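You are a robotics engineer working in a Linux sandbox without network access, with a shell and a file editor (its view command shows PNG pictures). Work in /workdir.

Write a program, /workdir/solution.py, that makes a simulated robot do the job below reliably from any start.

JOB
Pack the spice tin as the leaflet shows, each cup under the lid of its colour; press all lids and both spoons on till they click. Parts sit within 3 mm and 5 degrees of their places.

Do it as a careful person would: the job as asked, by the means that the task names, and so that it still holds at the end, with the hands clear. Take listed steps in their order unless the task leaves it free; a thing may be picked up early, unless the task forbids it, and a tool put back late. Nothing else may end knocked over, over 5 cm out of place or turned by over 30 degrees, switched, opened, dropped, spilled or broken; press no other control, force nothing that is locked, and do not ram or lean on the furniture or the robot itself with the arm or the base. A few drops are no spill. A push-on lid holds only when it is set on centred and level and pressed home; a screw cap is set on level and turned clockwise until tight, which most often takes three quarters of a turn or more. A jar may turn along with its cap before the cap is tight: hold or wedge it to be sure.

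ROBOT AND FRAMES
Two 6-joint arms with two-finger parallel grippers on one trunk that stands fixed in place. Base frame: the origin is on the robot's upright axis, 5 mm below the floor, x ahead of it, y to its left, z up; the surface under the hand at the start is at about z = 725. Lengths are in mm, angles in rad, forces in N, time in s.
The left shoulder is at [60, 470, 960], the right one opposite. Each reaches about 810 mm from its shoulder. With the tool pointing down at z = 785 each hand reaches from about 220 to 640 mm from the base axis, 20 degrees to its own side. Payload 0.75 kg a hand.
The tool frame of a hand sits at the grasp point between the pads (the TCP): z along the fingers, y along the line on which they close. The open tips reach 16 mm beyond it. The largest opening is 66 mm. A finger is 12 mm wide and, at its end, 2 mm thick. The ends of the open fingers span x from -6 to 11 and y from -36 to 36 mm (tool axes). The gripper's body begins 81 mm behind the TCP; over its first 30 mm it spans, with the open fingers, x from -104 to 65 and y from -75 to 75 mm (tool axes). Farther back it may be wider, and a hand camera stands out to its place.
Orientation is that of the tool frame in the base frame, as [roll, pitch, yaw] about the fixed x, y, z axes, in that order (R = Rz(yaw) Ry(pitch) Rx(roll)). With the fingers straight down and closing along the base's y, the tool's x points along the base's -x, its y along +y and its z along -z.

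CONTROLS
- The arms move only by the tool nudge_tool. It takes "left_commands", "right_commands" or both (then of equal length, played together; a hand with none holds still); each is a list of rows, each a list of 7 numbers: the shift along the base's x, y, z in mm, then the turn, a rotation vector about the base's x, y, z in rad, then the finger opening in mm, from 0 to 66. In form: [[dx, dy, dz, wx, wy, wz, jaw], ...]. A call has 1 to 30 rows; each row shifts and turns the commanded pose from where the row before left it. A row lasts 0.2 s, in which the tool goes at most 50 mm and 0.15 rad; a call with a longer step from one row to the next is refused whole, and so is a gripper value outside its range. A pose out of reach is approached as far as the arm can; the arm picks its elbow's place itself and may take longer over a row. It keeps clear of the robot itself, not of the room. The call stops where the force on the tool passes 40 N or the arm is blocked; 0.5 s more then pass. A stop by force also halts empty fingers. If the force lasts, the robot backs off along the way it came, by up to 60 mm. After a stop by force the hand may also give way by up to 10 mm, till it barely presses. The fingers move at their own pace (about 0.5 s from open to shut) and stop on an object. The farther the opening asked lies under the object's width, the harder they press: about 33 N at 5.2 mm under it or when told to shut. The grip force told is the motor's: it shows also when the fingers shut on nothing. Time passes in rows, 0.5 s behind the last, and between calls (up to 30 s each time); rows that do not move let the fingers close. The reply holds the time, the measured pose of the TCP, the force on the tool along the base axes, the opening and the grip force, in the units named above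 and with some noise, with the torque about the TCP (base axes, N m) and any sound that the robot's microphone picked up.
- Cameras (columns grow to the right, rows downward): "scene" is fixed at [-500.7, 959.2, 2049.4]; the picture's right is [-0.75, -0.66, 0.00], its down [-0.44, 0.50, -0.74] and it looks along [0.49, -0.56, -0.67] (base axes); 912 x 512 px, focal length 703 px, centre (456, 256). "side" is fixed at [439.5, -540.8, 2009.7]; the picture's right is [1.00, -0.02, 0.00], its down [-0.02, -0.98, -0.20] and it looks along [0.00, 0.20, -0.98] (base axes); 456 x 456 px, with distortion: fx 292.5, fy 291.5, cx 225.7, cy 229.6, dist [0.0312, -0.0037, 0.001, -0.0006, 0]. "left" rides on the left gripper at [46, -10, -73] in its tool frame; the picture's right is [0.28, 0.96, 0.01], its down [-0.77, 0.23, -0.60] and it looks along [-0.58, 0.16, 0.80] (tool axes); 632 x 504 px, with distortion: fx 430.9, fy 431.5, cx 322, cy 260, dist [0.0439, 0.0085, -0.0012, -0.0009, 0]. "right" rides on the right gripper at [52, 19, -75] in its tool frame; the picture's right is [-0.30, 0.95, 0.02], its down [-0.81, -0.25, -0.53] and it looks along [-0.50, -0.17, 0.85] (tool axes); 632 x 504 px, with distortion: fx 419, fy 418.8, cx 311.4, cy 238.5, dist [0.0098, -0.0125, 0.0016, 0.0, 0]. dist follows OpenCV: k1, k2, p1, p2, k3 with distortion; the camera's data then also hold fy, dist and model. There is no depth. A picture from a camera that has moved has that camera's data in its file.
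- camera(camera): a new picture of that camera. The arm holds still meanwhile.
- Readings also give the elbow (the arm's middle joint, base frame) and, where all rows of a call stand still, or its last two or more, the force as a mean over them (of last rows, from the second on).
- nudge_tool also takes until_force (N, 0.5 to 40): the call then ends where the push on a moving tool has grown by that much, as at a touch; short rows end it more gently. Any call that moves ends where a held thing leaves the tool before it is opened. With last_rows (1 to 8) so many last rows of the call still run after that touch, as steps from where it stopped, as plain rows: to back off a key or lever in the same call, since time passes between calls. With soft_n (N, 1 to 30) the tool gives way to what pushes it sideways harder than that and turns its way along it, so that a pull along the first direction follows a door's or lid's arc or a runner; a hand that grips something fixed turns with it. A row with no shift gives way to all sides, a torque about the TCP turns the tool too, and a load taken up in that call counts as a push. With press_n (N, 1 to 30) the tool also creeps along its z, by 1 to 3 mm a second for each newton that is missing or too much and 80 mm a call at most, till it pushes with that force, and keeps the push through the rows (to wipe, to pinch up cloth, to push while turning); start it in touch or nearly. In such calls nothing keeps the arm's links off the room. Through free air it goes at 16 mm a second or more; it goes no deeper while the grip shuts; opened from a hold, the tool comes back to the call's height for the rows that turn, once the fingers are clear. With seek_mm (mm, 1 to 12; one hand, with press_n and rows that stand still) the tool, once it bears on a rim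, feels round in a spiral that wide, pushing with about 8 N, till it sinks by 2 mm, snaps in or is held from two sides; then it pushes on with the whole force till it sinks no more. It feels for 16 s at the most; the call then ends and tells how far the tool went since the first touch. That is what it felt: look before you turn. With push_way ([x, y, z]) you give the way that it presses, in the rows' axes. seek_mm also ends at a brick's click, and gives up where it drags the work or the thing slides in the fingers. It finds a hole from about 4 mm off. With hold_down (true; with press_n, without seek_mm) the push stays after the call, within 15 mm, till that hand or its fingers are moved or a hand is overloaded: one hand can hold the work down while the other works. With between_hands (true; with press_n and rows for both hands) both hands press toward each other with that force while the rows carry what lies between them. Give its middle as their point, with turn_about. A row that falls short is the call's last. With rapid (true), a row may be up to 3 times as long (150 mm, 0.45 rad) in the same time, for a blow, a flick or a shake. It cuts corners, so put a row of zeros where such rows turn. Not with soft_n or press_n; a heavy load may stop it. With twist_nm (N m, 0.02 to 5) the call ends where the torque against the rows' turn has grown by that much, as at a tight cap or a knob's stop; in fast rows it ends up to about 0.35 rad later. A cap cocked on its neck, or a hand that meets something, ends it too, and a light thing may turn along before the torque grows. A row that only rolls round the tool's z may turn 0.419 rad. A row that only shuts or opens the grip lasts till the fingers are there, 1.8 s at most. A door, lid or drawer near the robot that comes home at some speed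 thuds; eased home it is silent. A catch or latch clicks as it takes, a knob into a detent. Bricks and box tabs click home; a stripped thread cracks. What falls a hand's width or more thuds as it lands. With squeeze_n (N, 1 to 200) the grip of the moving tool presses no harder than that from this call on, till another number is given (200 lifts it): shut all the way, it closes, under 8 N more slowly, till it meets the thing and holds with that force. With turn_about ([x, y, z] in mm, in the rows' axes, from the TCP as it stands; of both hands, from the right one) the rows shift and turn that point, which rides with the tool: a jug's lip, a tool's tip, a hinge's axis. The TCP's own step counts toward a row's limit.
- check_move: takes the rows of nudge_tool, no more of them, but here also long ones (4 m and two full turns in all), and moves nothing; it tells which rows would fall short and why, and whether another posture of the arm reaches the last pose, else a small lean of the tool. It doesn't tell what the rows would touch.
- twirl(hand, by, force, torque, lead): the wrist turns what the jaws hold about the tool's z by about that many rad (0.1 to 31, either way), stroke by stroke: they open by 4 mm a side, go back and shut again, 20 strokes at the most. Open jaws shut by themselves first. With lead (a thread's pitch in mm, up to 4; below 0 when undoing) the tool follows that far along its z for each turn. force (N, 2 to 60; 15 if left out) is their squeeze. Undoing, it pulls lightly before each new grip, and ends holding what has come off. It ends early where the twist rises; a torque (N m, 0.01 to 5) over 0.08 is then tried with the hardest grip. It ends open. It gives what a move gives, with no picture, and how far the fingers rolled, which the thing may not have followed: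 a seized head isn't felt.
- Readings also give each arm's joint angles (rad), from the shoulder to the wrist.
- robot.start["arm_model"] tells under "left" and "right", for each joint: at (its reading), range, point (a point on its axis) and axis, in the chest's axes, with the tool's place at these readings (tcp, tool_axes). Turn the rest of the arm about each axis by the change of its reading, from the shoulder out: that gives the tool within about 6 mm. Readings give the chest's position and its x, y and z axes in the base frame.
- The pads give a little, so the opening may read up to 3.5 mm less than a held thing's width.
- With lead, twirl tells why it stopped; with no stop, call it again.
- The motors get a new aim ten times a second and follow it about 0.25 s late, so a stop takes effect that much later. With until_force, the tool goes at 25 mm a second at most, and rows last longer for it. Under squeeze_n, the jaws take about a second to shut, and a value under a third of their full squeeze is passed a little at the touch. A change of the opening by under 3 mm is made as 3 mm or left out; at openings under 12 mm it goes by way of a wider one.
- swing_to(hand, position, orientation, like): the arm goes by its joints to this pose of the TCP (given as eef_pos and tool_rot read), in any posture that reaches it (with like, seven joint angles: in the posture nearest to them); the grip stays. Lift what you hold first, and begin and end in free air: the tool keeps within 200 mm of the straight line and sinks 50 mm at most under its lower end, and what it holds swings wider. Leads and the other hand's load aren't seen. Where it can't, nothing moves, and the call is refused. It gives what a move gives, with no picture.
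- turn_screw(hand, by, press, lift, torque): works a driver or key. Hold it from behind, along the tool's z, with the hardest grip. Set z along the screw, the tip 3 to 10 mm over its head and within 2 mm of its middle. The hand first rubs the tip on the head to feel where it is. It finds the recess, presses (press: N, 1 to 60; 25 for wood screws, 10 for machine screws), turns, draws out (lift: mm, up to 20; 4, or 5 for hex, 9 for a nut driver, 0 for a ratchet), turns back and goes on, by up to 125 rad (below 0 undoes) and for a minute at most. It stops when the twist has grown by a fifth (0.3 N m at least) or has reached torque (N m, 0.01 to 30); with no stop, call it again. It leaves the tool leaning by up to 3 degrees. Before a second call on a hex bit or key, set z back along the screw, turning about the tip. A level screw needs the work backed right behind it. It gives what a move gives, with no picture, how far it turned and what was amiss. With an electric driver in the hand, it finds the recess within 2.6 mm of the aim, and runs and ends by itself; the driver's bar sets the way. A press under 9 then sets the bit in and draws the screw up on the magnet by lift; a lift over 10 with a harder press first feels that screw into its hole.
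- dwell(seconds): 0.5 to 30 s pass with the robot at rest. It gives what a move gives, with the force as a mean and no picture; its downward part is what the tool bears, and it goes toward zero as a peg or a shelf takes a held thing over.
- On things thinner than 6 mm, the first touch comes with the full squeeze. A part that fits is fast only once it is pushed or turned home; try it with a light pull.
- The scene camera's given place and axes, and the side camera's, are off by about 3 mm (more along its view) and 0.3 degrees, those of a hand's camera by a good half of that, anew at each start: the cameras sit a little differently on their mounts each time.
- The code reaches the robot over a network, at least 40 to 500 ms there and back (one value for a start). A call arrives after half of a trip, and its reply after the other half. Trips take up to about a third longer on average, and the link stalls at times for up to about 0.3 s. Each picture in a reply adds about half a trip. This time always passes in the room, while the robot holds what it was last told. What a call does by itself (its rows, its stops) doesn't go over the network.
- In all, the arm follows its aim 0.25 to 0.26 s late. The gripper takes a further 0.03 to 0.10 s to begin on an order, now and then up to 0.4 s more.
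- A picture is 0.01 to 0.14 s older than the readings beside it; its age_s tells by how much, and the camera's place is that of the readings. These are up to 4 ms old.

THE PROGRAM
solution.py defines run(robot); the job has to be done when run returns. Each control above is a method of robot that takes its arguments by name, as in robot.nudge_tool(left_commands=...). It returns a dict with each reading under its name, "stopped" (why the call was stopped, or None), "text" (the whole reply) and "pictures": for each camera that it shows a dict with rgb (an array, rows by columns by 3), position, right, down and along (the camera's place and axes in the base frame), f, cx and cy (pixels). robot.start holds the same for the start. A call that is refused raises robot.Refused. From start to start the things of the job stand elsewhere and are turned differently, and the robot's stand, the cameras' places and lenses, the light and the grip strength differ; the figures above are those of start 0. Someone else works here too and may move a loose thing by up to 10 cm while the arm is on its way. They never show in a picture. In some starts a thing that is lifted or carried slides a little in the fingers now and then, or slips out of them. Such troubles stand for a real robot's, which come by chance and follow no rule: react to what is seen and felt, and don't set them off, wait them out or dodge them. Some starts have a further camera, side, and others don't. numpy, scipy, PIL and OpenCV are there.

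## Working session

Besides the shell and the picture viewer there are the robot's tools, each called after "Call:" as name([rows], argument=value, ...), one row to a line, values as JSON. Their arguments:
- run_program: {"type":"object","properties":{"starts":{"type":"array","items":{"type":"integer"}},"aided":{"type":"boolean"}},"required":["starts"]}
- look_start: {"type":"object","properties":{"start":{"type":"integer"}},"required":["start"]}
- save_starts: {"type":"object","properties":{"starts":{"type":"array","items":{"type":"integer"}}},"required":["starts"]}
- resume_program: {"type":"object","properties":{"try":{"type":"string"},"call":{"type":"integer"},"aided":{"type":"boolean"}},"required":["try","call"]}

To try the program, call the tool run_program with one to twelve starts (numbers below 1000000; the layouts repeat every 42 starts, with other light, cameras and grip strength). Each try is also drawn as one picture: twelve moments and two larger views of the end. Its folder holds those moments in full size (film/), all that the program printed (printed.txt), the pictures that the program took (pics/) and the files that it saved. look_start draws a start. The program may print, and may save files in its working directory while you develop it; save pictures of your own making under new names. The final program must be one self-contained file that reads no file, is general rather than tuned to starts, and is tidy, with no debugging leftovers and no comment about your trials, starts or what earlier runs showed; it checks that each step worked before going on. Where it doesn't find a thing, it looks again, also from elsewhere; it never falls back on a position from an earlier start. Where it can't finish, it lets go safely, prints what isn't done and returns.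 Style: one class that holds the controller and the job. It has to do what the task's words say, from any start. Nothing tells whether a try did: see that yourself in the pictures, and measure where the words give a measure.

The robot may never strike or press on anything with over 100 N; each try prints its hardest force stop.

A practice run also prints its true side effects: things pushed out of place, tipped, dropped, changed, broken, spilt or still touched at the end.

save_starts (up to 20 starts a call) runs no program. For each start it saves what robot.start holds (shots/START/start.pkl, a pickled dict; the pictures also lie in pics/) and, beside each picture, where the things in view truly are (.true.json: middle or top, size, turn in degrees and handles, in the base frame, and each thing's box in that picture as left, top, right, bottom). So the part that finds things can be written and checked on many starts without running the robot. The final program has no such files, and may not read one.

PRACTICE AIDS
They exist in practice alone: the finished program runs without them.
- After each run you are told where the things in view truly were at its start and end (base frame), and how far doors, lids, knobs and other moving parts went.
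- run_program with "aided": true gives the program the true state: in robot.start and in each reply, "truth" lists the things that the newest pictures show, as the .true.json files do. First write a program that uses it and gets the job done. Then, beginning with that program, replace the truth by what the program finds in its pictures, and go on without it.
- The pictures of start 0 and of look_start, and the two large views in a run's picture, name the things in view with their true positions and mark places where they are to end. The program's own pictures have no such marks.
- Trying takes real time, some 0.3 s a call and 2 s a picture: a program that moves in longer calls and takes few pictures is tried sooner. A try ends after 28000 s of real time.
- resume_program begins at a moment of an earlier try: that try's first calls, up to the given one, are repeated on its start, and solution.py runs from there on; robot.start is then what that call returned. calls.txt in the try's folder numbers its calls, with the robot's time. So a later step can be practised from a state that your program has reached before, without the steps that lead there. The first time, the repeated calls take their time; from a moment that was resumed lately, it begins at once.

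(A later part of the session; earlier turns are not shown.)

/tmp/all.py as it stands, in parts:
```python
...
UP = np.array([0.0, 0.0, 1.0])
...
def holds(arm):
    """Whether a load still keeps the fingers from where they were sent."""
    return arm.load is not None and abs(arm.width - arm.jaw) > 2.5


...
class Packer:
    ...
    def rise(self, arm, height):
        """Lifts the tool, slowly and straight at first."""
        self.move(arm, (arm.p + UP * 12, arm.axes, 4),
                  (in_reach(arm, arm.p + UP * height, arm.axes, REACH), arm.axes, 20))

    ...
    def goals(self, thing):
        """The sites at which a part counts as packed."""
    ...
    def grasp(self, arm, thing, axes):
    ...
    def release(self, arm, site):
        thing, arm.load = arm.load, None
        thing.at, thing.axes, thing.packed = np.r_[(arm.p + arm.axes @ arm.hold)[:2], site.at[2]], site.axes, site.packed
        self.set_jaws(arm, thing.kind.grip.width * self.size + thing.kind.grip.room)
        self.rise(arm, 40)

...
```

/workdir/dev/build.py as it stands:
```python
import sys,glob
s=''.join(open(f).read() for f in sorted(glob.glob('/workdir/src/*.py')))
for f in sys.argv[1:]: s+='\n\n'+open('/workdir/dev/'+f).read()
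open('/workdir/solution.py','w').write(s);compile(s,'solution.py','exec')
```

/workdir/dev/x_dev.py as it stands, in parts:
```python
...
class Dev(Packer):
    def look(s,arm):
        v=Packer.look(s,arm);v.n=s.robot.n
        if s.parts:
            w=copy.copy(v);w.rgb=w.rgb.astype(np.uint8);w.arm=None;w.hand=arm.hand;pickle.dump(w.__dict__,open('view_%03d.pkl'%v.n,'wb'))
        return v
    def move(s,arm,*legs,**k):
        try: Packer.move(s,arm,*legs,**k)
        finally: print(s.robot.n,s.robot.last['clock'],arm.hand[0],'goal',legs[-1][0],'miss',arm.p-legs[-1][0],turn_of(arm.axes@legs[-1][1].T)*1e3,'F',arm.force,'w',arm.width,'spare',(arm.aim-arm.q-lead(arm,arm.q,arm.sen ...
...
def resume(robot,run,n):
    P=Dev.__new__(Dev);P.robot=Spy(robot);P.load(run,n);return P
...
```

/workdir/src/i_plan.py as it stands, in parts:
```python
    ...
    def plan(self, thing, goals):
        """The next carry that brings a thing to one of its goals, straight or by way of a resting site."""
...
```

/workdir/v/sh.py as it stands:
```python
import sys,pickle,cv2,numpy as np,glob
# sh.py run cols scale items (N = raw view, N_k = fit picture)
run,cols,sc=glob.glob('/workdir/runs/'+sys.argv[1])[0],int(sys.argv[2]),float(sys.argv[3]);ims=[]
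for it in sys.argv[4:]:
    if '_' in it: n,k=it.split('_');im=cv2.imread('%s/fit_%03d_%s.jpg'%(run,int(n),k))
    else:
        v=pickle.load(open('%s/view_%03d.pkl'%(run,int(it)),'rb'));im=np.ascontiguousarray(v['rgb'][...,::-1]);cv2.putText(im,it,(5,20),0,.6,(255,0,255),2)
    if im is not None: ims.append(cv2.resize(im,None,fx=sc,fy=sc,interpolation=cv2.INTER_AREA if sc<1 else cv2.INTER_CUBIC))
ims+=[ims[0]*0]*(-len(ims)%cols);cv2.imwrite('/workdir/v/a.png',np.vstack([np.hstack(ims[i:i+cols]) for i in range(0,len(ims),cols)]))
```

View /workdir/v/a.png

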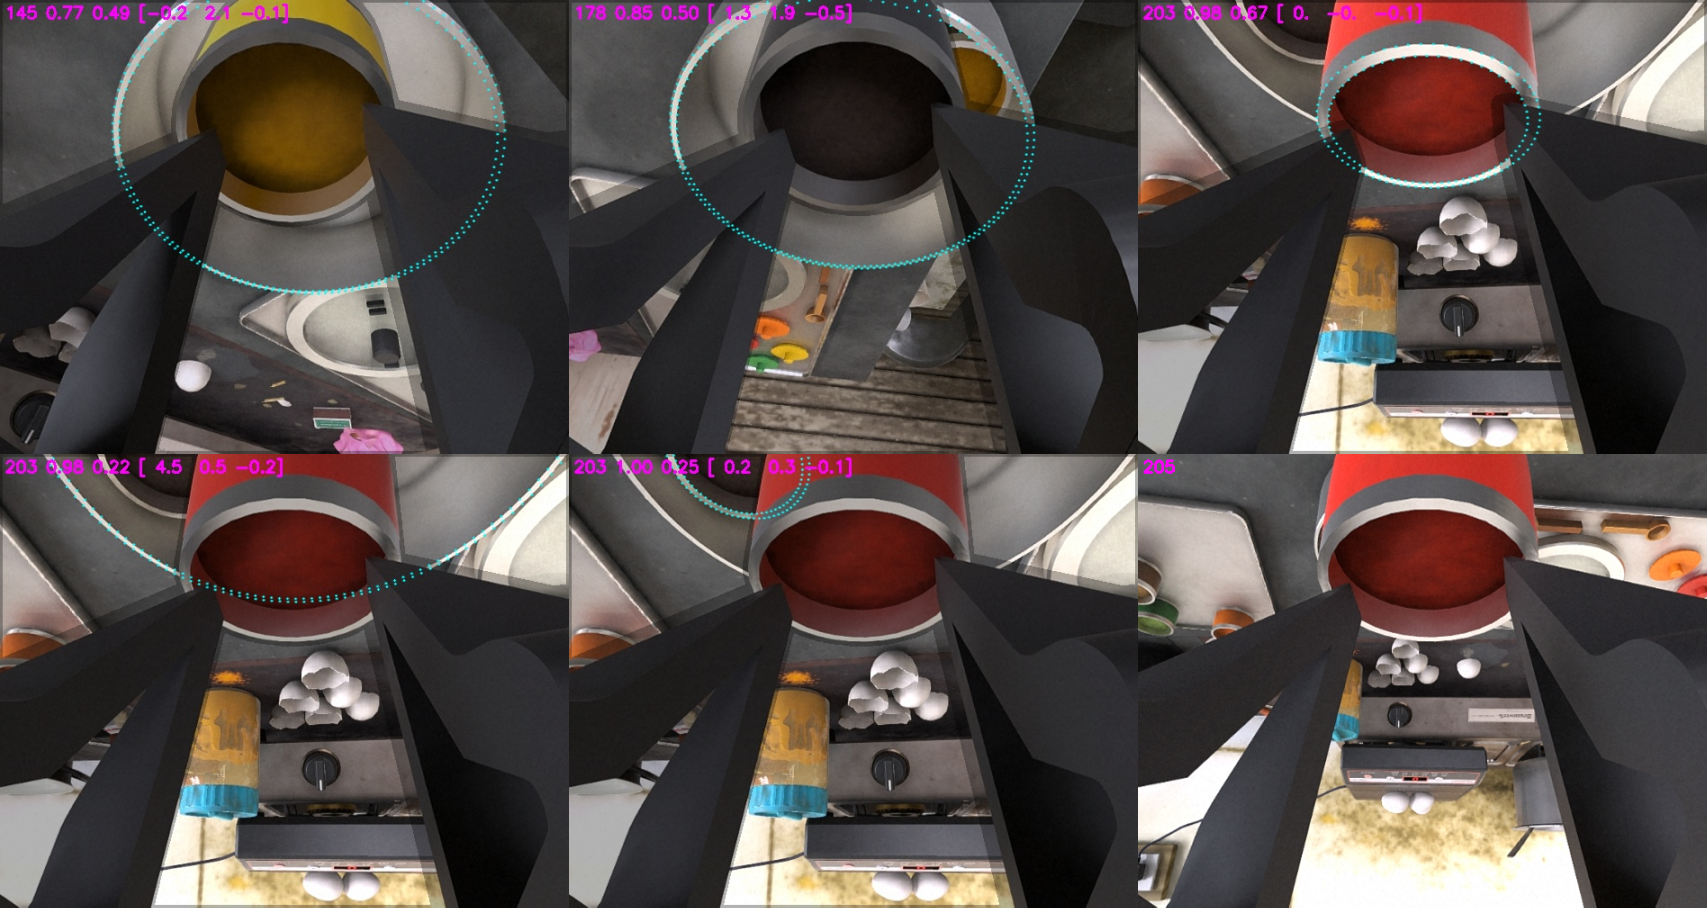

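```bash
cd /workdir && cat > v/tr.sh <<'E'
#!/bin/bash
awk -v a=$2 -v b=$3 '{n=($1=="!")?$2:$1} n>=a && n<=b' /workdir/runs/$1/trace.txt | sed 's/ spare.*//; s/  */ /g' | cut -c1-${4:-130}
E
chmod +x v/tr.sh; bash v/tr.sh 032_start19 170 176; bash v/tr.sh 032_start19 185 190; grep -E "HOLD.*cup" runs/032_start19/trace.txt | cut -c1-100;  bash v/tr.sh 032_start19 402 424;  bash v/tr.sh 032_start19 786 804; ls runs/032_start19 | grep -E "^(fit|view)_(16|17|18|19|40|41|78|79)[0-9]" | tr '\n' ' '
```

```text
170 339.4 r goal [ 506.3 -227.5 780. ] miss [ 0.6 -1.1 -0.8] [-2.3 -1.5 -1. ] F [3.8 1.2 4.6] w 26.9
171 340.8 r goal [ 506.2 -227.5 772. ] miss [-0.3 -0.1 0. ] [-0.8 1.2 -0.1] F [ 1.3 -1.1 4.9] w 26.9
 171 GUIDE [-0.3 -0.1 0. ] tol 1.5 calls 1
172 342.4 r goal [ 506.2 -227.5 761.9] miss [-0.5 -0.3 -1. ] [-3.2 3.1 -2.6] F [-16.1 -7. 5.3] w 26.9
 172 GUIDE [-0.5 -0.3 -1. ] tol 1.0 calls 1
174 351.2 r goal [ 505.4 -227.6 816.2] miss [-0.8 0.3 -2.2] [-1.8 -2.8 5.5] F [-0.6 -0.3 -8.6] w 49.0
 175 TROUBLE put the red cup slipped from the fingers
176 353.3 r goal [ 504.6 -227.3 853.9] miss [-0.2 -0. -0.6] [-0.2 0.4 -0.3] F [ 0.4 0.1 -8.3] w 49.0
185 367.1 r goal [ 486.4 -234.1 772.1] miss [-0.2 -0.2 0.7] [ 1.6 -2.9 0.1] F [2.4 3. 5.5] w 26.9
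 185 GUIDE [-0.2 -0.1 0.7] tol 1.5 calls 1
186 368.6 r goal [ 486.3 -234.1 761.9] miss [-0.6 -0.7 -0.6] [-1.8 4.3 2.1] F [-11.3 -7.8 5.4] w 26.9
 186 GUIDE [-0.6 -0.7 -0.6] tol 1.0 calls 1
188 376.6 r goal [ 486.2 -235. 816.5] miss [-1.5 -0.7 -2.5] [-2.3 3.1 -3.8] F [ 0.1 0.3 -8.3] w 49.0
 189 TROUBLE put the red cup slipped from the fingers
190 378.7 r goal [ 484.6 -235.7 853.9] miss [ 0.3 -0. -0. ] [ 0.2 0.5 -1.2] F [-0.6 0.2 -7.7] w 49.0
    92 HOLD white cup w 43.7 [-1.3  1.4  1.3] [-24.3   6.1   7.5]
    94 HOLD white cup w 43.7 [-0.   0.1  0.2] [-3.2  0.7  1. ]
    106 HOLD white cup w 43.7 [ 0.2 -0.1  0.1] [ 0.4  4.5 -0.3]
    124 HOLD yellow cup w 41.9 [-0.1  0.4 -0.3] [ 0.7  0.3 -0. ]
    126 HOLD yellow cup w 41.9 [ 0.2  0.  -0.1] [ 0.7  3.6 -0. ]
    134 HOLD yellow cup w 41.9 [-0.1 -0.   0.2] [-0.3 -1.4  0. ]
    148 HOLD black cup w 39.3 [-0.3  0.2 -0.4] [ 3.1 -7.9 -0.7]
    150 HOLD black cup w 39.3 [0.1 0.  0.1] [-1.1  1.4  0.3]
    159 HOLD black cup w 39.6 [-1.2  0.1  1.8] [-44.   23.4  10.5]
    206 HOLD red cup w 36.6 [-0.5  0.3 -0.7] [3.2 4.6 1.4]
    208 HOLD red cup w 36.6 [-0.2  0.1 -0.1] [-3.  -4.9 -1.3]
    217 HOLD red cup w 36.8 [-0.2 -0.   0.1] [ 1.  -3.4  0.4]
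    234 HOLD green cup w 38.2 [-0.8  0.3  0.2] [-1.8 -3.3  0.9]
    236 HOLD green cup w 38.2 [-0.1 -0.   0.1] [ 0.1 -1.  -0. ]
    245 HOLD green cup w 38.4 [0.1 0.  0.2] [-2.4  0.2  1.3]
    260 HOLD orange cup w 38.4 [-0.2 -0.1  0. ] [ 2.2 -3.4 -1. ]
    262 HOLD orange cup w 38.4 [-0.1 -0.   0.2] [ 0.1 -1.6 -0. ]
    271 HOLD orange cup w 38.6 [ 0.3  0.2 -0.3] [-3.4  3.5  1.5]
    294 HOLD brown cup w 44.6 [-0.9  1.8  2.8] [-22.1   8.7   8.3]
    296 HOLD brown cup w 44.6 [-0.1 -0.   0.1] [-0.4 -2.   0.2]
    304 HOLD brown cup w 44.6 [-1.2 -0.2  1.8] [-37.7  50.8  13.2]
402 720.7 l goal [459.5 -10.5 795.1] miss [ 0.2 -0.3 -0.2] [-1.9 4.6 1.6] F [-17.6 19.5 3.3] w 12.0
 402 GUIDE [ 0.1 -0.3 -0.2] tol 2.0 calls 1
403 722.1 l goal [459.6 -10.5 786.1] miss [ 1.6 -1.3 3.1] [-4.6 -7.3 0.6] F [-1. 0.4 6.1] w 12.0
404 723.2 l goal [459.4 -10.3 786.2] miss [ 1.7 -1.3 2.9] [-3.8 -0.4 0.5] F [ 19.7 -23. -5.6] w 12.0
405 724.4 l goal [459.3 -10.2 786.2] miss [ 0.2 -0.4 1.1] [-4.5 -3.4 -3.3] F [ 19. -21.4 -4.2] w 12.0
 405 GUIDE [ 0.3 -0.5 1.1] tol 0.6 calls 3
406 726.0 l goal [459.2 -10.1 778.1] miss [ 0.8 -1.4 7. ] [-6.1 -5.6 0.7] F [-2.4 2.6 12.9] w 12.0
 406 GUIDE [ 1. -1.6 7. ] tol 3 calls 1
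 406 PRESS0 [ 1. -1.6 8. ] F [-3.5 -0.2 12.9]
 407 PRESS [ 1.5 -2.2 7.3] F [17.7 1. 14.6] 12.0 None
 408 PRESS [ 1.4 -2.2 6.6] F [20.7 1.4 13.2] 12.0 None
 409 PRESS [-0.7 0.6 3.6] F [24.3 1.2 14.6] 12.0 None
 410 PRESS [-1.3 1.2 2.3] F [23.9 1.5 14.8] 12.0 None
 411 PRESS [-1.8 1.5 1. ] F [-4.5 -0.1 18.4] 12.0 None
 412 PRESS [-2.7 2.1 -1.8] F [-16.5 -1.4 19.2] 12.0 None
 413 PRESS [-2.9 2.3 -2.2] F [-22.3 -0.6 23.2] 12.0 None
 ! 414 {'stopped': 'stopped in row 2 (left hand): the force on the tool passed its limit at 40 N (the readings are from after the 
 414 PRESS [-2.6 1.7 -2. ] F [-1.8 -0.3 1.5] 12.0 None
 414 TROUBLE _press the left arm was stopped: stopped in row 2 (left hand): the force on the tool passed its limit at 40 N (the re
 414 TROUBLE put the white lid did not click
415 736.1 l goal [457.1 -8.7 830. ] miss [ 0.3 -0.8 -1.3] [ 5.1 3.1 -3.7] F [-2.5 4. -8.6] w 12.0
 416 HOLD white lid w 12.0 [0. 0. 0.] [0. 0. 0.]
417 738.3 l goal [446.9 -1.2 822.9] miss [ 2.7 -3.3 11.3] [-13.9 -19. -1.5] F [ 0.9 -1.8 5. ] w 12.0
 418 HOLD white lid w 12.0 [0. 0. 0.] [0. 0. 0.]
 418 TROUBLE put the white lid sits askew in the fingers
419 740.7 l goal [449.6 -4.5 889.2] miss [ 0.5 -2.3 0.7] [ 0.9 4.3 -0.7] F [-2.1 3.1 -8.8] w 12.0
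 420 HOLD white lid w 12.0 [0. 0. 0.] [0. 0. 0.]
421 742.5 l goal [446.9 -1.2 822.9] miss [ 2.7 -0.1 8.2] [-11.4 -8.9 1.8] F [ 4.4 -5.2 6. ] w 12.0
 422 HOLD white lid w 12.0 [0. 0. 0.] [0. 0. 0.]
 422 TROUBLE put the white lid sits askew in the fingers
423 745.0 l goal [449.6 -1.3 886.1] miss [ 0.1 -1.1 0.6] [ 3. 2.3 -5.2] F [-2. 1.9 -9.4] w 11.7
424 749.5 l goal [418.7 331.7 822.9] miss [ 5.2 -4.5 17.6] [-30.9 -12.9 -5. ] F [ 3.9 -0.7 6.4] w 11.7
787 1276.7 l goal [358.8 175.5 820.7] miss [0.9 0.1 0. ] [-5.1 1.4 1.1] F [ 3.9 -4. 5.3] w 65.8
790 1280.4 l goal [360.1 229.3 758.3] miss [ 0.5 -0.9 0.9] [-3.4 3. -2.2] F [-0.8 -1.5 5.4] w 20.0
791 1281.8 l goal [360.1 229.4 750.3] miss [-0.1 -0.2 0.3] [-3.3 -3.4 -0.6] F [ 3.5 -3.7 5.6] w 20.0
 791 GUIDE [-0. -0.2 0.3] tol 1.5 calls 1
792 1283.3 l goal [360.1 229.4 738.6] miss [-1.7 1.8 4.4] [ 9.8 6.9 -1.6] F [-12.2 10.8 17.4] w 20.7
793 1284.5 l goal [360.2 229.3 738.6] miss [0.8 0.3 4.3] [-2.4 -4.1 -5.1] F [-18.3 15.6 26.2] w 21.4
794 1285.7 l goal [360.1 229.3 738.6] miss [1.1 0.1 4.2] [ 0.1 -1.2 -2.1] F [-13. 12.4 32.5] w 21.4
 ! 795 {'stopped': 'stopped in row 3 (left hand): the force on the tool passed its limit at 40 N (the readings are from after the 
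795 1287.0 l goal [360.1 229.3 738.6] miss [ 0.5 -0.2 4.3] [ 5.3 -1.1 -6.1] F [-3.3 0.5 4.1] w 20.2
 795 TROUBLE _transfer the left arm was stopped: stopped in row 3 (left hand): the force on the tool passed its limit at 40 N (the
 795 TRANSFER first spoon
796 1289.0 l goal [358.6 174.7 820.6] miss [ 4.2 -3.3 5.1] [-16.5 -12.7 0.7] F [ 3.6 -4. 6.1] w 66.0
799 1292.9 l goal [360.2 229.3 758.4] miss [-1.1 1.2 -0. ] [3.3 8.2 0.8] F [-5.2 3.2 5.4] w 20.2
800 1294.3 l goal [360.4 229.2 750.4] miss [-0.5 0.5 -0.2] [-4.3 -3.7 -0.2] F [-9. 9. 5.7] w 20.2
 800 GUIDE [-0.4 0.4 -0.2] tol 1.5 calls 1
801 1295.9 l goal [360.3 229.3 738.7] miss [0.7 0.2 4.5] [ 1.6 -2. -1.6] F [-13.8 12.5 17.3] w 20.9
802 1297.0 l goal [360.3 229.3 738.7] miss [1. 0.3 4.4] [ 1.6 -1.4 -2.2] F [-13. 12.8 24.5] w 21.2
803 1298.2 l goal [360.2 229.2 738.7] miss [ 1.2 -0.3 4.4] [ 1.7 -3.9 -9.1] F [-11. 10.3 29.8] w 21.4
804 1299.4 l goal [360.2 229.3 738.7] miss [ 1.5 -0.3 4.5] [ 3.1 -4.1 -8.7] F [-8.4 9. 36. ] w 21.6
 804 GUIDE [ 1.6 -0.3 4.5] tol 1.0 calls 4
 804 TROUBLE _transfer the fingers did not get down to the first spoon
 804 TRANSFER first spoon
fit_169_1.jpg fit_183_1.jpg fit_197_1.jpg fit_400_1.jpg fit_400_10.jpg fit_400_2.jpg fit_400_3.jpg fit_400_4.jpg fit_400_5.jpg fit_400_6.jpg fit_400_7.jpg fit_400_8.jpg fit_400_9.jpg fit_416_1.jpg fit_416_2.jpg fit_416_3.jpg fit_418_1.jpg fit_418_2.jpg fit_418_3.jpg fit_789_1.jpg fit_798_1.jpg view_169.pkl view_175.pkl view_178.pkl view_180.pkl view_183.pkl view_189.pkl view_192.pkl view_194.pkl view_197.pkl view_400.pkl view_416.pkl view_418.pkl view_789.pkl view_798.pkl 
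```

```bash
cd /workdir && python v/sh.py 032_start19 3 0.85 169_1 175 183_1 189 192 194 400_1 416_1 789_1
```

```text
(no output)
```

View /workdir/v/a.png

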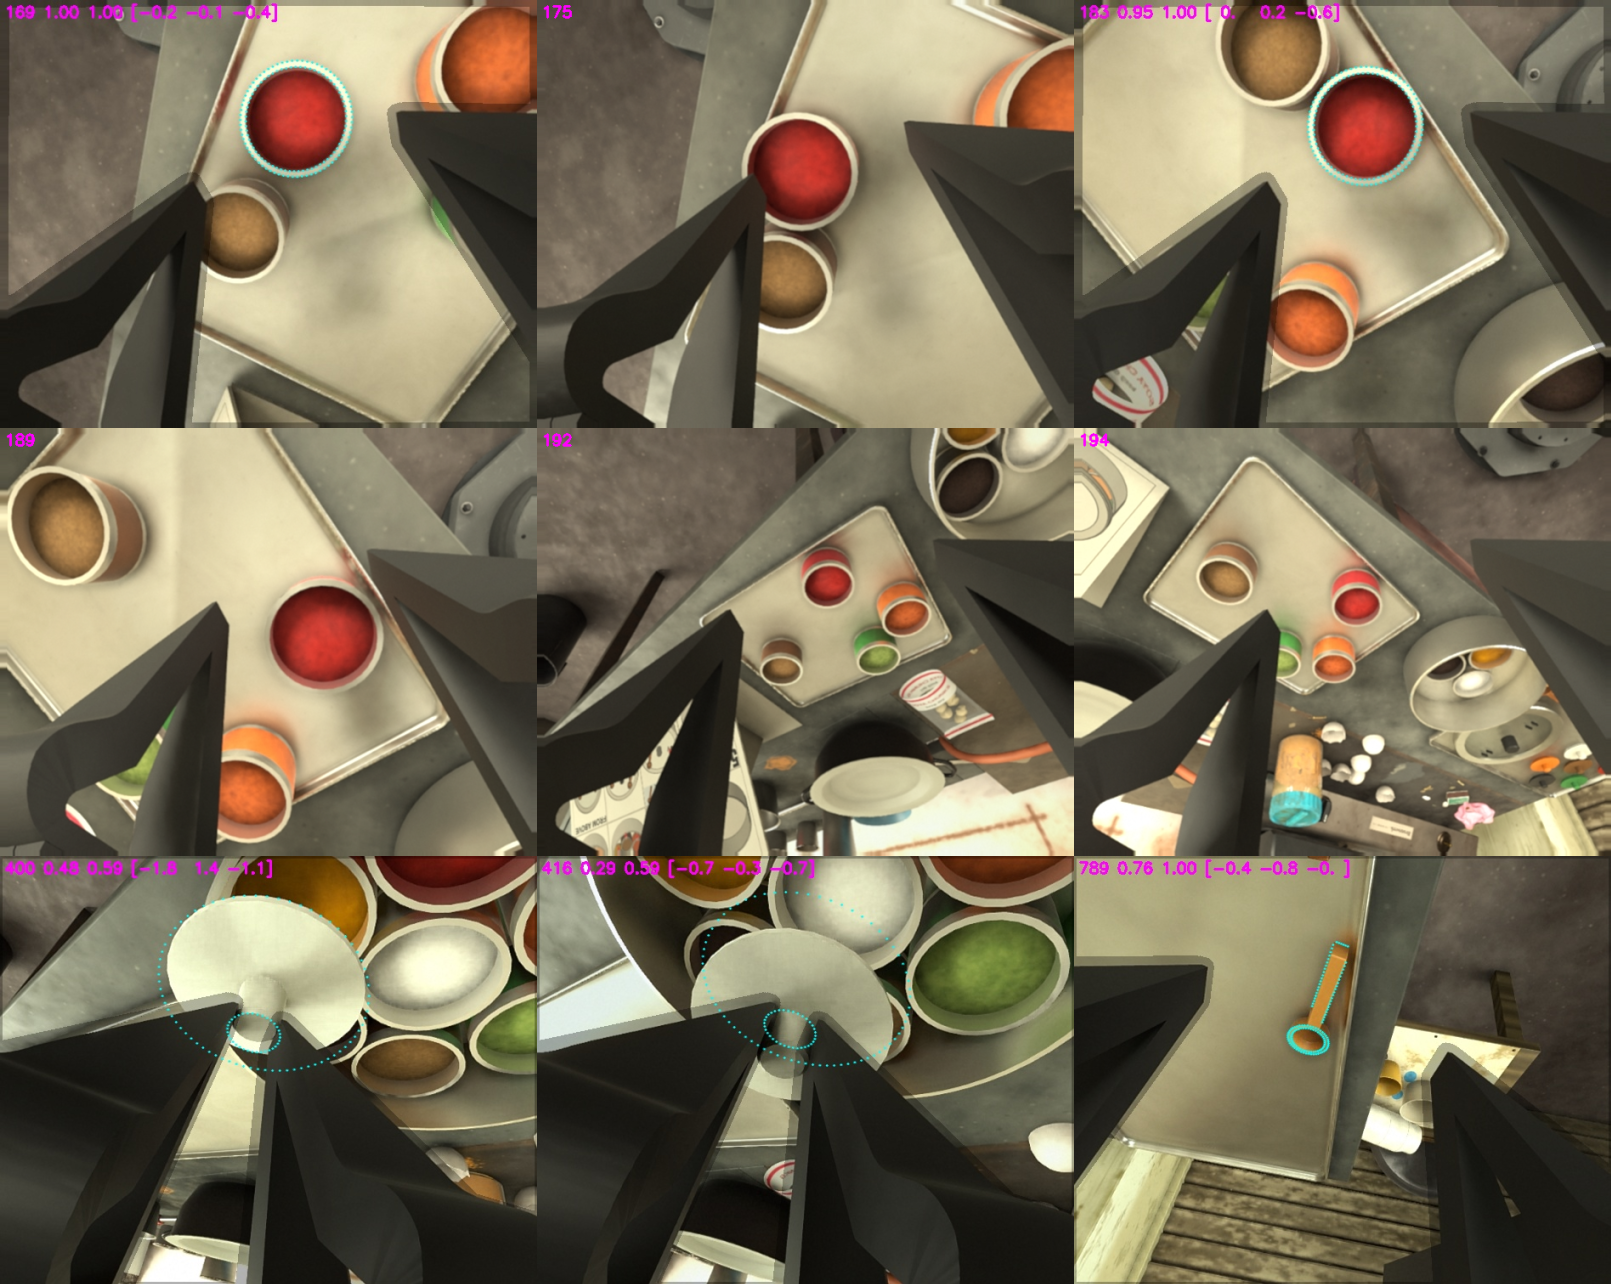

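```bash
cd /workdir && ls runs/032_start19 | grep state | tr '\n' ' '; cat > dev/x_t.py <<'E'
def run(robot):
    P=resume(robot,'032_start19',165)
    t=P.cups[3];c=P.plan(t,P.goals(t));a=c.arm
    def show(tag):
        v=P.look(a);u=P.robot.T['chilli cup'];print(tag,P.robot.n,a.p,'w',a.width,P.robot.last['right_finger_force'],u['centre'],u['tilt'],u['yaw'])
    for k in range(3):
        P.grasp(a,t,c.take);show('grip');z=a.p.copy()
        for dz in (3,6,12,25,55):
            P.move(a,(z+UP*dz,c.take,4 if dz<20 else 20));show(dz)
            if not holds(a): break
        if holds(a):
            P.move(a,(z+UP*10,c.take,10),(z,c.take,4));P.release(a,t)
        else:
            a.load=None;P.rise(a,50);u=P.robot.T['chilli cup'];t.at=np.r_[np.array(u['centre'][:2])-[2,3],t.at[2]]
E
python dev/build.py x_dev.py x_log.py x_t.py
```

```text
state_114.pkl state_136.pkl state_165.pkl state_180.pkl state_194.pkl state_221.pkl state_248.pkl state_277.pkl state_284.pkl state_310.pkl state_388.pkl state_434.pkl state_466.pkl state_500.pkl state_528.pkl state_559.pkl state_589.pkl state_622.pkl state_66.pkl state_660.pkl state_754.pkl state_785.pkl state_795.pkl state_804.pkl state_812.pkl state_821.pkl state_830.pkl state_839.pkl state_848.pkl state_851.pkl state_854.pkl 
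```

Call:
resume_program(try="032_start19", call=165, aided=true)

```text
start 19: the program ran to its end; ended at 409 s after 62 calls; force stops 0; side effects: none; picture: runs/033_start19/film.png
truly, at the start (base frame, mm): round spice tin middle [481.0, -20.0, 743.0], turned -82.0 degrees; salt cup middle [635.0, -303.0, 736.0], turned -81.0 degrees; turmeric cup middle [572.0, -261.0, 736.0], turned 98.0 degrees; mustard cup middle [554.0, -346.0, 736.0], turned -146.0 degrees; chilli cup middle [507.0, -222.0, 736.0], turned 176.0 degrees; cardamom cup middle [621.0, -213.0, 736.0], turned -174.0 degrees; masala cup middle [576.0, -160.0, 736.0], turned -49.0 degrees; cumin cup middle [505.0, -292.0, 736.0], turned -43.0 degrees; white cup lid middle [407.0, 360.0, 727.0], turned 1.0 degrees; yellow cup lid middle [354.0, 410.0, 727.0], turned -76.0 degrees; black cup lid middle [506.0, 438.0, 727.0], turned -31.0 degrees; red cup lid middle [375.0, 480.0, 727.0], turned 7.0 degrees; green cup lid middle [456.0, 493.0, 727.0], turned -130.0 degrees; orange cup lid middle [475.0, 364.0, 727.0], turned 13.0 degrees; brown cup lid middle [427.0, 421.0, 727.0], turned -179.0 degrees; glass tin lid middle [488.0, 204.0, 736.0], turned -161.0 degrees
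truly, at the end (base frame, mm): round spice tin middle [457.0, -7.0, 743.0], turned -83.0 degrees; salt cup middle [457.0, -7.0, 736.0], turned -64.0 degrees; turmeric cup middle [414.0, -44.0, 736.0], turned 128.0 degrees; mustard cup middle [469.0, -64.0, 736.0], turned -41.0 degrees; chilli cup middle [523.0, -205.0, 736.0], turned -165.0 degrees; cardamom cup middle [621.0, -213.0, 736.0], turned -174.0 degrees; masala cup middle [576.0, -159.0, 736.0], turned -49.0 degrees; cumin cup middle [571.0, -329.0, 736.0], turned -45.0 degrees; white cup lid middle [407.0, 360.0, 727.0], turned 1.0 degrees; yellow cup lid middle [354.0, 410.0, 727.0], turned -76.0 degrees; black cup lid middle [506.0, 438.0, 727.0], turned -31.0 degrees; red cup lid middle [375.0, 480.0, 727.0], turned 7.0 degrees; green cup lid middle [456.0, 493.0, 727.0], turned -130.0 degrees; orange cup lid middle [475.0, 364.0, 727.0], turned 13.0 degrees; brown cup lid middle [427.0, 421.0, 727.0], turned -179.0 degrees; glass tin lid middle [488.0, 204.0, 736.0], turned -161.0 degrees
grip 174 [ 506.1 -227.6  760.4] w 38.6 0.1 [507.0, -222.0, 736.0] 0 176.0
3 176 [ 504.6 -227.7  761.6] w 38.9 0.1 [506.0, -222.0, 736.0] 0 177.0
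6 178 [ 505.6 -227.5  764.3] w 38.9 0.1 [507.0, -221.0, 739.0] 0 177.0
12 180 [ 505.9 -227.5  772.9] w 39.1 0.1 [507.0, -221.0, 747.0] 1 177.0
25 182 [ 506.8 -227.   785.5] w 39.1 0.0 [508.0, -221.0, 760.0] 1 177.0
55 184 [ 504.5 -228.6  814.2] w 39.1 0.0 [506.0, -222.0, 789.0] 1 177.0
grip 196 [ 508.6 -225.3  760.6] w 38.4 0.1 [510.0, -220.0, 736.0] 0 177.0
3 198 [ 508.2 -225.5  760.8] w 38.4 0.1 [510.0, -220.0, 736.0] 0 177.0
6 200 [ 507.5 -225.8  765.3] w 38.4 0.1 [509.0, -220.0, 740.0] 0 178.0
12 202 [ 508.5 -224.6  772.3] w 39.1 0.0 [516.0, -213.0, 740.0] 11 -178.0
25 204 [ 509.4 -225.7  787.3] w 49.0 0.2 [523.0, -204.0, 736.0] 0 -165.0
grip 214 [ 522.4 -210.   760.4] w 36.6 0.0 [523.0, -204.0, 736.0] 0 -165.0
3 216 [ 522.6 -210.4  761.3] w 36.8 0.2 [523.0, -205.0, 736.0] 1 -166.0
6 218 [ 522.5 -209.7  766.2] w 36.8 0.0 [523.0, -204.0, 741.0] 0 -165.0
12 220 [ 520.2 -210.3  770.3] w 36.8 0.1 [521.0, -205.0, 745.0] 0 -165.0
25 222 [ 521.5 -209.6  784.2] w 36.8 0.0 [522.0, -204.0, 759.0] 0 -165.0
55 224 [ 523.5 -209.3  817.1] w 36.8 0.1 [524.0, -203.0, 792.0] 1 -166.0
```

```bash
cd /workdir && grep -E "HOLD.*(lid|spoon)" runs/032_start19/trace.txt | sed 's/  */ /g' | cut -c1-80 | head -24; bash v/tr.sh 032_start36 428 507 | grep -vE "goal|GUIDE" | sed "s/\['tin.*'\]//"
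```

```text
 398 HOLD white lid w 12.0 [-0.3 0.5 -1. ] [ 0.5 -21.9 -0.2]
 400 HOLD white lid w 12.0 [ 3.8 1.6 -0. ] [-84.7 3.3 31.1]
 416 HOLD white lid w 12.0 [0. 0. 0.] [0. 0. 0.]
 418 HOLD white lid w 12.0 [0. 0. 0.] [0. 0. 0.]
 420 HOLD white lid w 12.0 [0. 0. 0.] [0. 0. 0.]
 422 HOLD white lid w 12.0 [0. 0. 0.] [0. 0. 0.]
 425 HOLD white lid w 11.7 [0. 0. 0.] [0. 0. 0.]
 443 HOLD white lid w 11.7 [-0.4 0.7 -0.4] [-1.7 7.4 0.6]
 445 HOLD white lid w 11.7 [ 0.7 -0.1 -0.5] [ -3.5 -23.6 1.3]
 478 HOLD yellow lid w 11.7 [-0.1 0.6 0.8] [ -5.6 -14.8 2. ]
 480 HOLD yellow lid w 11.7 [ 0. 0. -0.1] [-1.3 -1.6 0.5]
 511 HOLD black lid w 11.7 [ 0.3 0.6 -0.3] [ -1.5 -31.9 0.7]
 513 HOLD black lid w 11.7 [ 0. -0. -0.1] [-1.7 -1.5 0.9]
 539 HOLD red lid w 11.7 [-1.5 0.6 1.3] [ -2.1 -35.8 1. ]
 542 HOLD red lid w 11.7 [-0. 0. 0.1] [-1.8 -4.3 0.9]
 571 HOLD green lid w 12.0 [-0.3 0.5 0.7] [ 2. -17.9 -0.8]
 573 HOLD green lid w 12.0 [-0. 0. -0.] [-0.9 -1.1 0.3]
 598 HOLD orange lid w 12.0 [-0.6 0.5 -0. ] [ -0.8 -15.9 0.2]
 600 HOLD orange lid w 12.0 [ 0. 0. -0.] [ 4.1 0.1 -0.7]
 633 HOLD brown lid w 11.7 [0.6 0.5 3.3] [ 0.2 -7.6 -0.1]
 635 HOLD brown lid w 11.7 [ 0.1 -0. -0.1] [ 1.4 0.5 -0.3]
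 765 HOLD glass lid w 23.7 [-0.7 0.6 0.7] [-0.8 -3.4 -2.6]
 767 HOLD glass lid w 23.7 [ 0. -0. -0.1] [-0.1 0.2 -0. ]
 431 HOLD black lid w 11.5 [-0.5 -0.7 0.4] [ 10. -12. 0.1]
 433 HOLD black lid w 11.5 [-0.2 -0.1 0.2] [ 1.9 -2.4 -0. ]
 433 SEE [ 441.5 -235. 718.8] head -152.9  [0.1 1.8 0.4 0.6 0.7 0.9 0.6]
 441 PRESS0 [3.9 1.7 4.4] F [ 2.7 -0.3 7.8]
 442 PRESS [1.1 0.4 1.6] F [ 5.7 -0.6 6. ] 11.5 None
 443 PRESS [1.2 0.2 1.2] F [ 9.5 -1.1 11.8] 11.5 None
 444 PRESS [1.1 0.2 1.1] F [15.2 -1.8 13.6] 11.5 None
 445 PRESS [ 1. -0. 0.4] F [ 6.3 -1.3 12.6] 11.5 None
 446 PRESS [ 0.4 -0. -0.3] F [ 9. -1.7 13.2] 11.5 None
 447 PRESS [-0.5 -0.3 -1. ] F [17.6 -1.9 15.7] 11.5 None
 448 PRESS [-0.6 -0.3 -1.1] F [ 7.1 -2.1 18.1] 11.5 None
 449 PRESS [-1.1 -0.7 -1.5] F [ 1.7 -2.5 19. ] 11.5 None
 450 PRESS [-1.4 -0.8 -1.5] F [ 9.7 -1.7 23.8] 11.5 None
 451 PRESS [-1.7 -1. -1.6] F [-8.7 -1.2 23.4] 11.5 None
 452 PRESS [-1.9 -0.8 -1.5] F [-5.6 -2.9 27.3] 11.5 None
 453 PRESS [-2.1 -0.9 -1.9] F [-12.9 -1.6 28.9] 11.5 None
 454 PRESS [-1.9 -0.7 -1.9] F [-16.9 -0.9 33.9] 11.5 None
 455 PRESS [-1.9 -0.6 -1.7] F [-1.5 0.1 13.7] 11.5 None
 455 TROUBLE put the black lid did not click
 457 HOLD black lid w 11.5 [-1.6 -0. -1.2] [ 5.1 11.3 0.3]
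 459 HOLD black lid w 11.5 [-0. -0.1 0.4] [0.9 9.6 0. ]
 459 SEE [ 441.1 -235.3 718.6] head -153.4  [0.1 1.6 3. 0.6 1.1 1.6 0.2]
 468 PRESS0 [ 0.5 -0.3 1.9] F [-12.8 0.9 5. ]
 469 PRESS [2.3 0.6 1.1] F [-3.4 -0.1 5.4] 11.5 None
 470 PRESS [2.4 0.4 0.9] F [-0.6 0.5 5.9] 11.5 None
 471 PRESS [2.2 0.2 0.3] F [ 6.5 -0.1 7.5] 11.5 None
 472 PRESS [ 2. 0.1 -0.5] F [15.9 -0.6 12.3] 11.5 None
 473 PRESS [ 2. 0.2 -0.5] F [14.7 -0.8 13. ] 11.5 None
 474 PRESS [ 1.5 0.2 -0.5] F [20.5 -2.8 13.7] 11.8 None
 475 PRESS [ 1.1 0.2 -0.5] F [19.6 -2.1 15.1] 11.8 None
 476 PRESS [ 0.5 0.4 -0.5] F [22. -0.8 15.6] 11.8 None
 477 PRESS [ 0.1 0.3 -0.6] F [14.9 -0.3 16.8] 11.5 None
 478 PRESS [-0.3 0.3 -0.6] F [20.6 -1.9 21.6] 11.5 None
 479 PRESS [-0.4 0.3 -0.7] F [14.1 -0.6 21.8] 11.5 None
 480 PRESS [-0.7 0.3 -0.7] F [13.2 0.7 24.5] 11.5 None
 481 PRESS [-0.9 0.2 -0.7] F [ 5.8 0.6 27.3] 11.5 None
 482 PRESS [-1. 0.2 -0.7] F [18.2 0.2 31.5] 11.5 None
 483 PRESS [-0.7 0.9 -0.8] F [-11.9 1.1 9.8] 11.2 None
 483 TROUBLE put the black lid did not click
 485 HOLD black lid w 11.5 [ 0.1 0.2 -2.9] [ -3.6 -67.5 -1.3]
 487 HOLD black lid w 11.5 [-0.2 -0. -0.1] [ -3.2 -11. -0.1]
 487 SEE [ 440.4 -235.9 718.7] head -153.7  [0. 1.8 3.9 0.3 1.5 1.8 0.2]
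 497 PRESS0 [0.4 0.4 1.7] F [-3.3 -1. 4.9]
 498 PRESS [1. 0.5 0.8] F [-3. 0.1 6.4] 11.5 None
 499 PRESS [1. 0.4 0.7] F [-1.8 -0.8 6.8] 11.5 None
 500 PRESS [0.5 0.2 0.4] F [10.9 -0.7 12.2] 11.5 None
 501 PRESS [0.5 0.2 0.4] F [ 3.3 -0.9 13.6] 11.5 None
 ! 502 {'heard': 'snap'}
 502 PRESS [ 0.3 -0.2 -0.8] F [ 3.6 -0.3 14.7] 11.8 snap
 503 PRESS [ 0.2 -0. -0.8] F [-6.5 -0.3 10.6] 11.8 None
 507 TRANSFER red lid
```

```bash
cd /workdir && awk '{n=($1=="!")?$2:$1} (n>=434 && n<=441)||(n>=460&&n<=468)||(n>=703&&n<=716)||(n>=733&&n<=741)' runs/032_start36/trace.txt | sed "s/\['tin.*'\]//; s/  */ /g" | cut -c1-170
```

```text
434 756.0 r goal [ 441. -285.1 819. ] miss [-0.3 1.5 -0.4] [ 2.5 0. -0.5] F [14.4 7.4 -5.3] w 11.5 spare [-2.6 -4.3 6.9 -2.2 -1.2 -0. ]
435 757.9 r goal [ 440.9 -286.9 799.7] miss [-0.5 -0.3 1.3] [ 2.1 -4.6 2.7] F [4.5 2.9 5.8] w 11.5 spare [-2.4 3. -0.1 -2.1 4. 2.8]
436 758.9 r goal [ 440.7 -286.9 799.8] miss [-1.5 -1.2 -1.7] [-4.2 7.6 -0.6] F [-14.3 -6. 1.9] w 11.5 spare [-1.5 -0.3 -1.7 -1.4 -0. 2.5]
437 759.9 r goal [ 441. -286.8 797.7] miss [-0.9 -1. -0.9] [-0.7 1.3 -0. ] F [-13.8 -7.2 2.9] w 11.5 spare [-0.2 0.1 -6.2 -1.3 2.6 3.7]
 437 GUIDE [-0.9 -1. -2.9] tol 2.0 calls 3
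438 761.3 r goal [ 440.9 -288.4 790.7] miss [-0.9 0.4 0.3] [-3. 6.2 0.9] F [-14.2 -5.7 4.6] w 11.5 spare [-2. -1. -2.7 -1.1 -6.8 2.5]
439 762.3 r goal [ 441.1 -288.3 790.6] miss [-0.7 -0.7 0.2] [0.1 0.6 0.1] F [-13.1 -6. 4.1] w 11.5 spare [-1.1 1.4 -6.2 -1.4 -6.2 3.7]
440 763.3 r goal [ 441.1 -288.3 790.3] miss [ 0.5 -0.1 0. ] [ 0.9 -1.4 -0.6] F [-14.1 -5.3 3.6] w 11.5 spare [-0.4 1.2 -5.5 -1.8 -4.9 4.1]
 440 GUIDE [ 0.5 -0. -0.4] tol 0.6 calls 3
441 764.7 r goal [ 441. -288.4 782.7] miss [3.5 1.5 3.5] [ 7.4 -14. -0.9] F [2.6 0.9 7.8] w 11.5 spare [ 0.3 7.3 -1.3 -2.9 1.1 4.7]
 441 GUIDE [3.9 1.7 3.4] tol 3 calls 1
 441 PRESS0 [3.9 1.7 4.4] F [ 2.7 -0.3 7.8]
460 785.7 r goal [ 435.6 -287.8 818.2] miss [-1.5 1. -2.4] [-2. 0.7 0.4] F [15.4 9.3 -4.8] w 11.5 spare [-4.9 -0.1 -6.2 2.6 7.6 -6.3]
461 787.5 r goal [ 435.5 -289.5 798.8] miss [1.5 0.2 1.6] [ 0.5 -3.4 1. ] F [3.3 2.3 6. ] w 11.5 spare [-4.2 1.5 -1.5 4. 3.6 -5.5]
462 788.5 r goal [ 435.4 -289.5 798.8] miss [1.3 0. 1.2] [-0. -0.1 -0. ] F [4.5 1.3 5.7] w 11.5 spare [-3. 1.3 4.4 4.2 -2.1 -4.5]
463 789.5 r goal [ 435.4 -289.5 798.8] miss [0.5 0.2 0.9] [-0.7 1.5 1.6] F [6.7 2.1 4.3] w 11.5 spare [-3. 1.3 8.6 4.2 -7.9 -3.1]
 463 GUIDE [0.4 0.2 0.9] tol 2.0 calls 3
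464 791.2 r goal [ 435.2 -291.2 789.8] miss [-1.6 -0.1 -1.6] [ 0.8 -0.1 0.8] F [1.5 1.6 5.4] w 11.5 spare [-4.1 1.3 0.4 3.1 1. -2.4]
465 792.2 r goal [ 435.2 -291.2 787.8] miss [-2. -0.1 -1.1] [-1.6 6.6 -1.3] F [-14.1 -5.5 2.6] w 11.5 spare [-5.2 -0. -2.3 1.3 -1.7 -3.7]
466 793.2 r goal [ 435.4 -291.1 787.8] miss [-0.7 -0.3 -0.5] [-0.2 0.5 0.2] F [-14.4 -4.1 3.1] w 11.5 spare [-5.3 0.3 -5.4 1.3 0.5 -3.5]
467 794.2 r goal [ 435.4 -291.1 787.8] miss [-0.4 -0.2 0. ] [ 0.1 -0.2 -0.1] F [-15. -5.9 2.3] w 11.5 spare [-5.2 1.5 -7.4 1.3 1.6 -3.5]
 467 GUIDE [-0.4 -0.2 -2. ] tol 0.6 calls 4
468 795.6 r goal [ 435.4 -291.1 781.7] miss [ 0.6 -0.3 0.9] [-1.3 3.1 0.3] F [-11.9 -4.7 5. ] w 11.5 spare [-4. 0.9 -2.3 1.3 -6.4 -2.1]
 468 GUIDE [ 0.5 -0.3 0.9] tol 3 calls 1
 468 PRESS0 [ 0.5 -0.3 1.9] F [-12.8 0.9 5. ]
 703 HOLD brown lid w 11.5 [-0.4 -0.9 0.8] [15.4 -3.6 0.1]
704 1145.0 r goal [ 356.7 -154.3 826. ] miss [1.6 0.8 1.4] [ 4. -5.6 2.5] F [2.2 3.7 5.9] w 11.5 spare [ 1.1 0.2 -1.3 -1.2 3.2 4.4]
 705 HOLD brown lid w 11.5 [ 0.3 0.1 -0.3] [ 2.8 1.6 -0. ]
 705 SEE [ 440.8 -236.6 717.8] head -153.5 ['white lid', 'yellow lid', 'red lid', 'green lid', 'brown cup'] [0.2 2.4 0.1 2.5 0.8 0.5 1.7]
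706 1147.2 r goal [ 397.5 -205.5 818.5] miss [-0.4 1.4 0.4] [-4.1 -2.6 -5.5] F [3.8 3.8 6.5] w 11.5 spare [ -4.8 -0.4 1.8 4.9 0.4 -12.3]
707 1149.0 r goal [ 396. -204.4 800.1] miss [ 1.4 -0.1 -0.2] [ 1.1 0.5 -0.7] F [3.3 3.2 6.1] w 11.5 spare [-2.2 -3.1 6.2 3.4 -1.1 -9.5]
 707 GUIDE [ 1.3 -0. -0.2] tol 2.0 calls 1
708 1150.6 r goal [ 394.5 -203.5 791.1] miss [-0.3 -1.2 0.1] [0.9 0.4 2.4] F [4.5 3. 6.5] w 11.5 spare [-0.1 -0.1 1.2 2.1 1.1 -4. ]
709 1151.6 r goal [ 394.5 -203.6 790.7] miss [-1.4 -1.5 -2.7] [-5.7 7.2 1.5] F [-4.9 -4.6 3.6] w 11.5 spare [ 0.6 -5.6 -0.6 2.2 -1.1 -1.9]
710 1152.7 r goal [ 394.7 -203.4 789.1] miss [-1.6 -1.6 -1. ] [ 0.1 -0. 0. ] F [-10.5 -8.7 4.1] w 11.5 spare [ 1.2 -2.3 -11.4 2. 6.6 -1. ]
711 1153.7 r goal [ 394.7 -203.4 789.1] miss [1.1 1.3 0.8] [ 5.2 -2.6 -2. ] F [-13.1 -10.7 3.1] w 11.5 spare [ 1.4 -2. -7.8 -1.3 8.3 -0.5]
712 1154.7 r goal [ 394.7 -203.6 789.4] miss [1.3 2. 0.6] [ 0. -0.7 1.6] F [12.8 8.7 -6.1] w 11.5 spare [-0.5 -5.7 2.8 -0.7 2.4 -1.4]
713 1155.7 r goal [ 394.6 -203.6 789.5] miss [-0.3 0.6 -0.7] [-1. 1.6 -1.2] F [13.4 11.1 -6.7] w 11.5 spare [-1.9 -8.4 4.9 -1. 1. -3.9]
714 1156.7 r goal [ 394.7 -203.5 789.1] miss [-0.3 0.4 0.5] [ 1.1 -1.1 -0.3] F [13.5 10.9 -7.4] w 11.5 spare [-3. -6.6 3.8 -1.3 1.9 -5.1]
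 714 GUIDE [-0.3 0.5 -1.5] tol 0.6 calls 7
715 1158.2 r goal [ 394.7 -203.6 783.1] miss [ 0.6 -0.2 2.5] [ 1.1 -1.9 2. ] F [1.9 2.5 4.8] w 11.5 spare [-2. -0.7 4.2 -0.7 -2. -2.5]
 715 GUIDE [ 0.7 -0.1 2.5] tol 3 calls 1
 715 PRESS0 [ 0.7 -0.1 3.5] F [3. 0.8 4.8]
 716 PRESS [-0. -1. 1.7] F [ 4.7 -0. 6.2] 11.5 None
733 1178.5 r goal [ 396.8 -206.6 813.8] miss [-0.8 -1.2 -1.5] [-4.4 2.7 -2.7] F [-7.4 -4.1 4.3] w 11.5 spare [-0.1 -3.5 2.8 2.5 -4.7 -5.2]
734 1180.3 r goal [ 395.4 -205.6 795.4] miss [0.3 0.4 0.9] [ 2.8 -3.4 2.5] F [4.3 2.1 6.5] w 11.5 spare [-0.4 -0.1 1.4 2.3 -1.1 -2.7]
 734 GUIDE [0.4 0.5 0.9] tol 2.0 calls 1
735 1181.9 r goal [ 393.9 -204.8 786.4] miss [1.4 1.2 0.7] [-0.2 -0. 1.3] F [4.6 2.1 5.4] w 11.5 spare [-0.5 -3. 10.2 2.7 -7. -1.9]
736 1182.9 r goal [ 393.9 -204.8 786.4] miss [ 0.4 1.2 -0.6] [ 2. 0.1 -0.9] F [ 9.4 5.8 -7. ] w 11.5 spare [-1.4 -6.2 13.5 0.4 -6. -2.1]
737 1183.9 r goal [ 393.9 -204.8 785.3] miss [-0.6 0.2 -0.2] [-2.2 2.6 1.9] F [12.4 10.2 -5.1] w 11.5 spare [-2.7 -7.5 14.7 0.7 -9.6 -1.8]
738 1184.9 r goal [ 394. -204.8 784.6] miss [ 0.9 -0.2 0.1] [ 6.4 -3.5 1.4] F [-0.6 0.3 4.5] w 11.5 spare [ 0.4 -5.3 11.1 -3.6 -1.6 5.7]
739 1186.0 r goal [ 393.9 -204.9 784.4] miss [ 0.3 -0.2 0.1] [ -2.2 0.7 -10.1] F [10. 6.8 -4.5] w 11.5 spare [ 0.6 -6. 13. -1.6 -4.5 -5.7]
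 739 GUIDE [ 0.2 -0.3 -1.9] tol 0.6 calls 5
740 1187.3 r goal [ 393.9 -204.9 778.4] miss [-1.7 -1.2 1. ] [ 0.1 -3.1 1.2] F [4.6 2.9 5.2] w 11.5 spare [-0.5 2.7 1.2 0.8 1.5 -7.1]
 740 GUIDE [-1.6 -1.2 1. ] tol 3 calls 1
 740 PRESS0 [-1.6 -1.2 2. ] F [ 5.4 -0.6 5.2]
 741 PRESS [-1.6 -1.2 1.6] F [-11.5 -0. 9.4] 11.5 None
```

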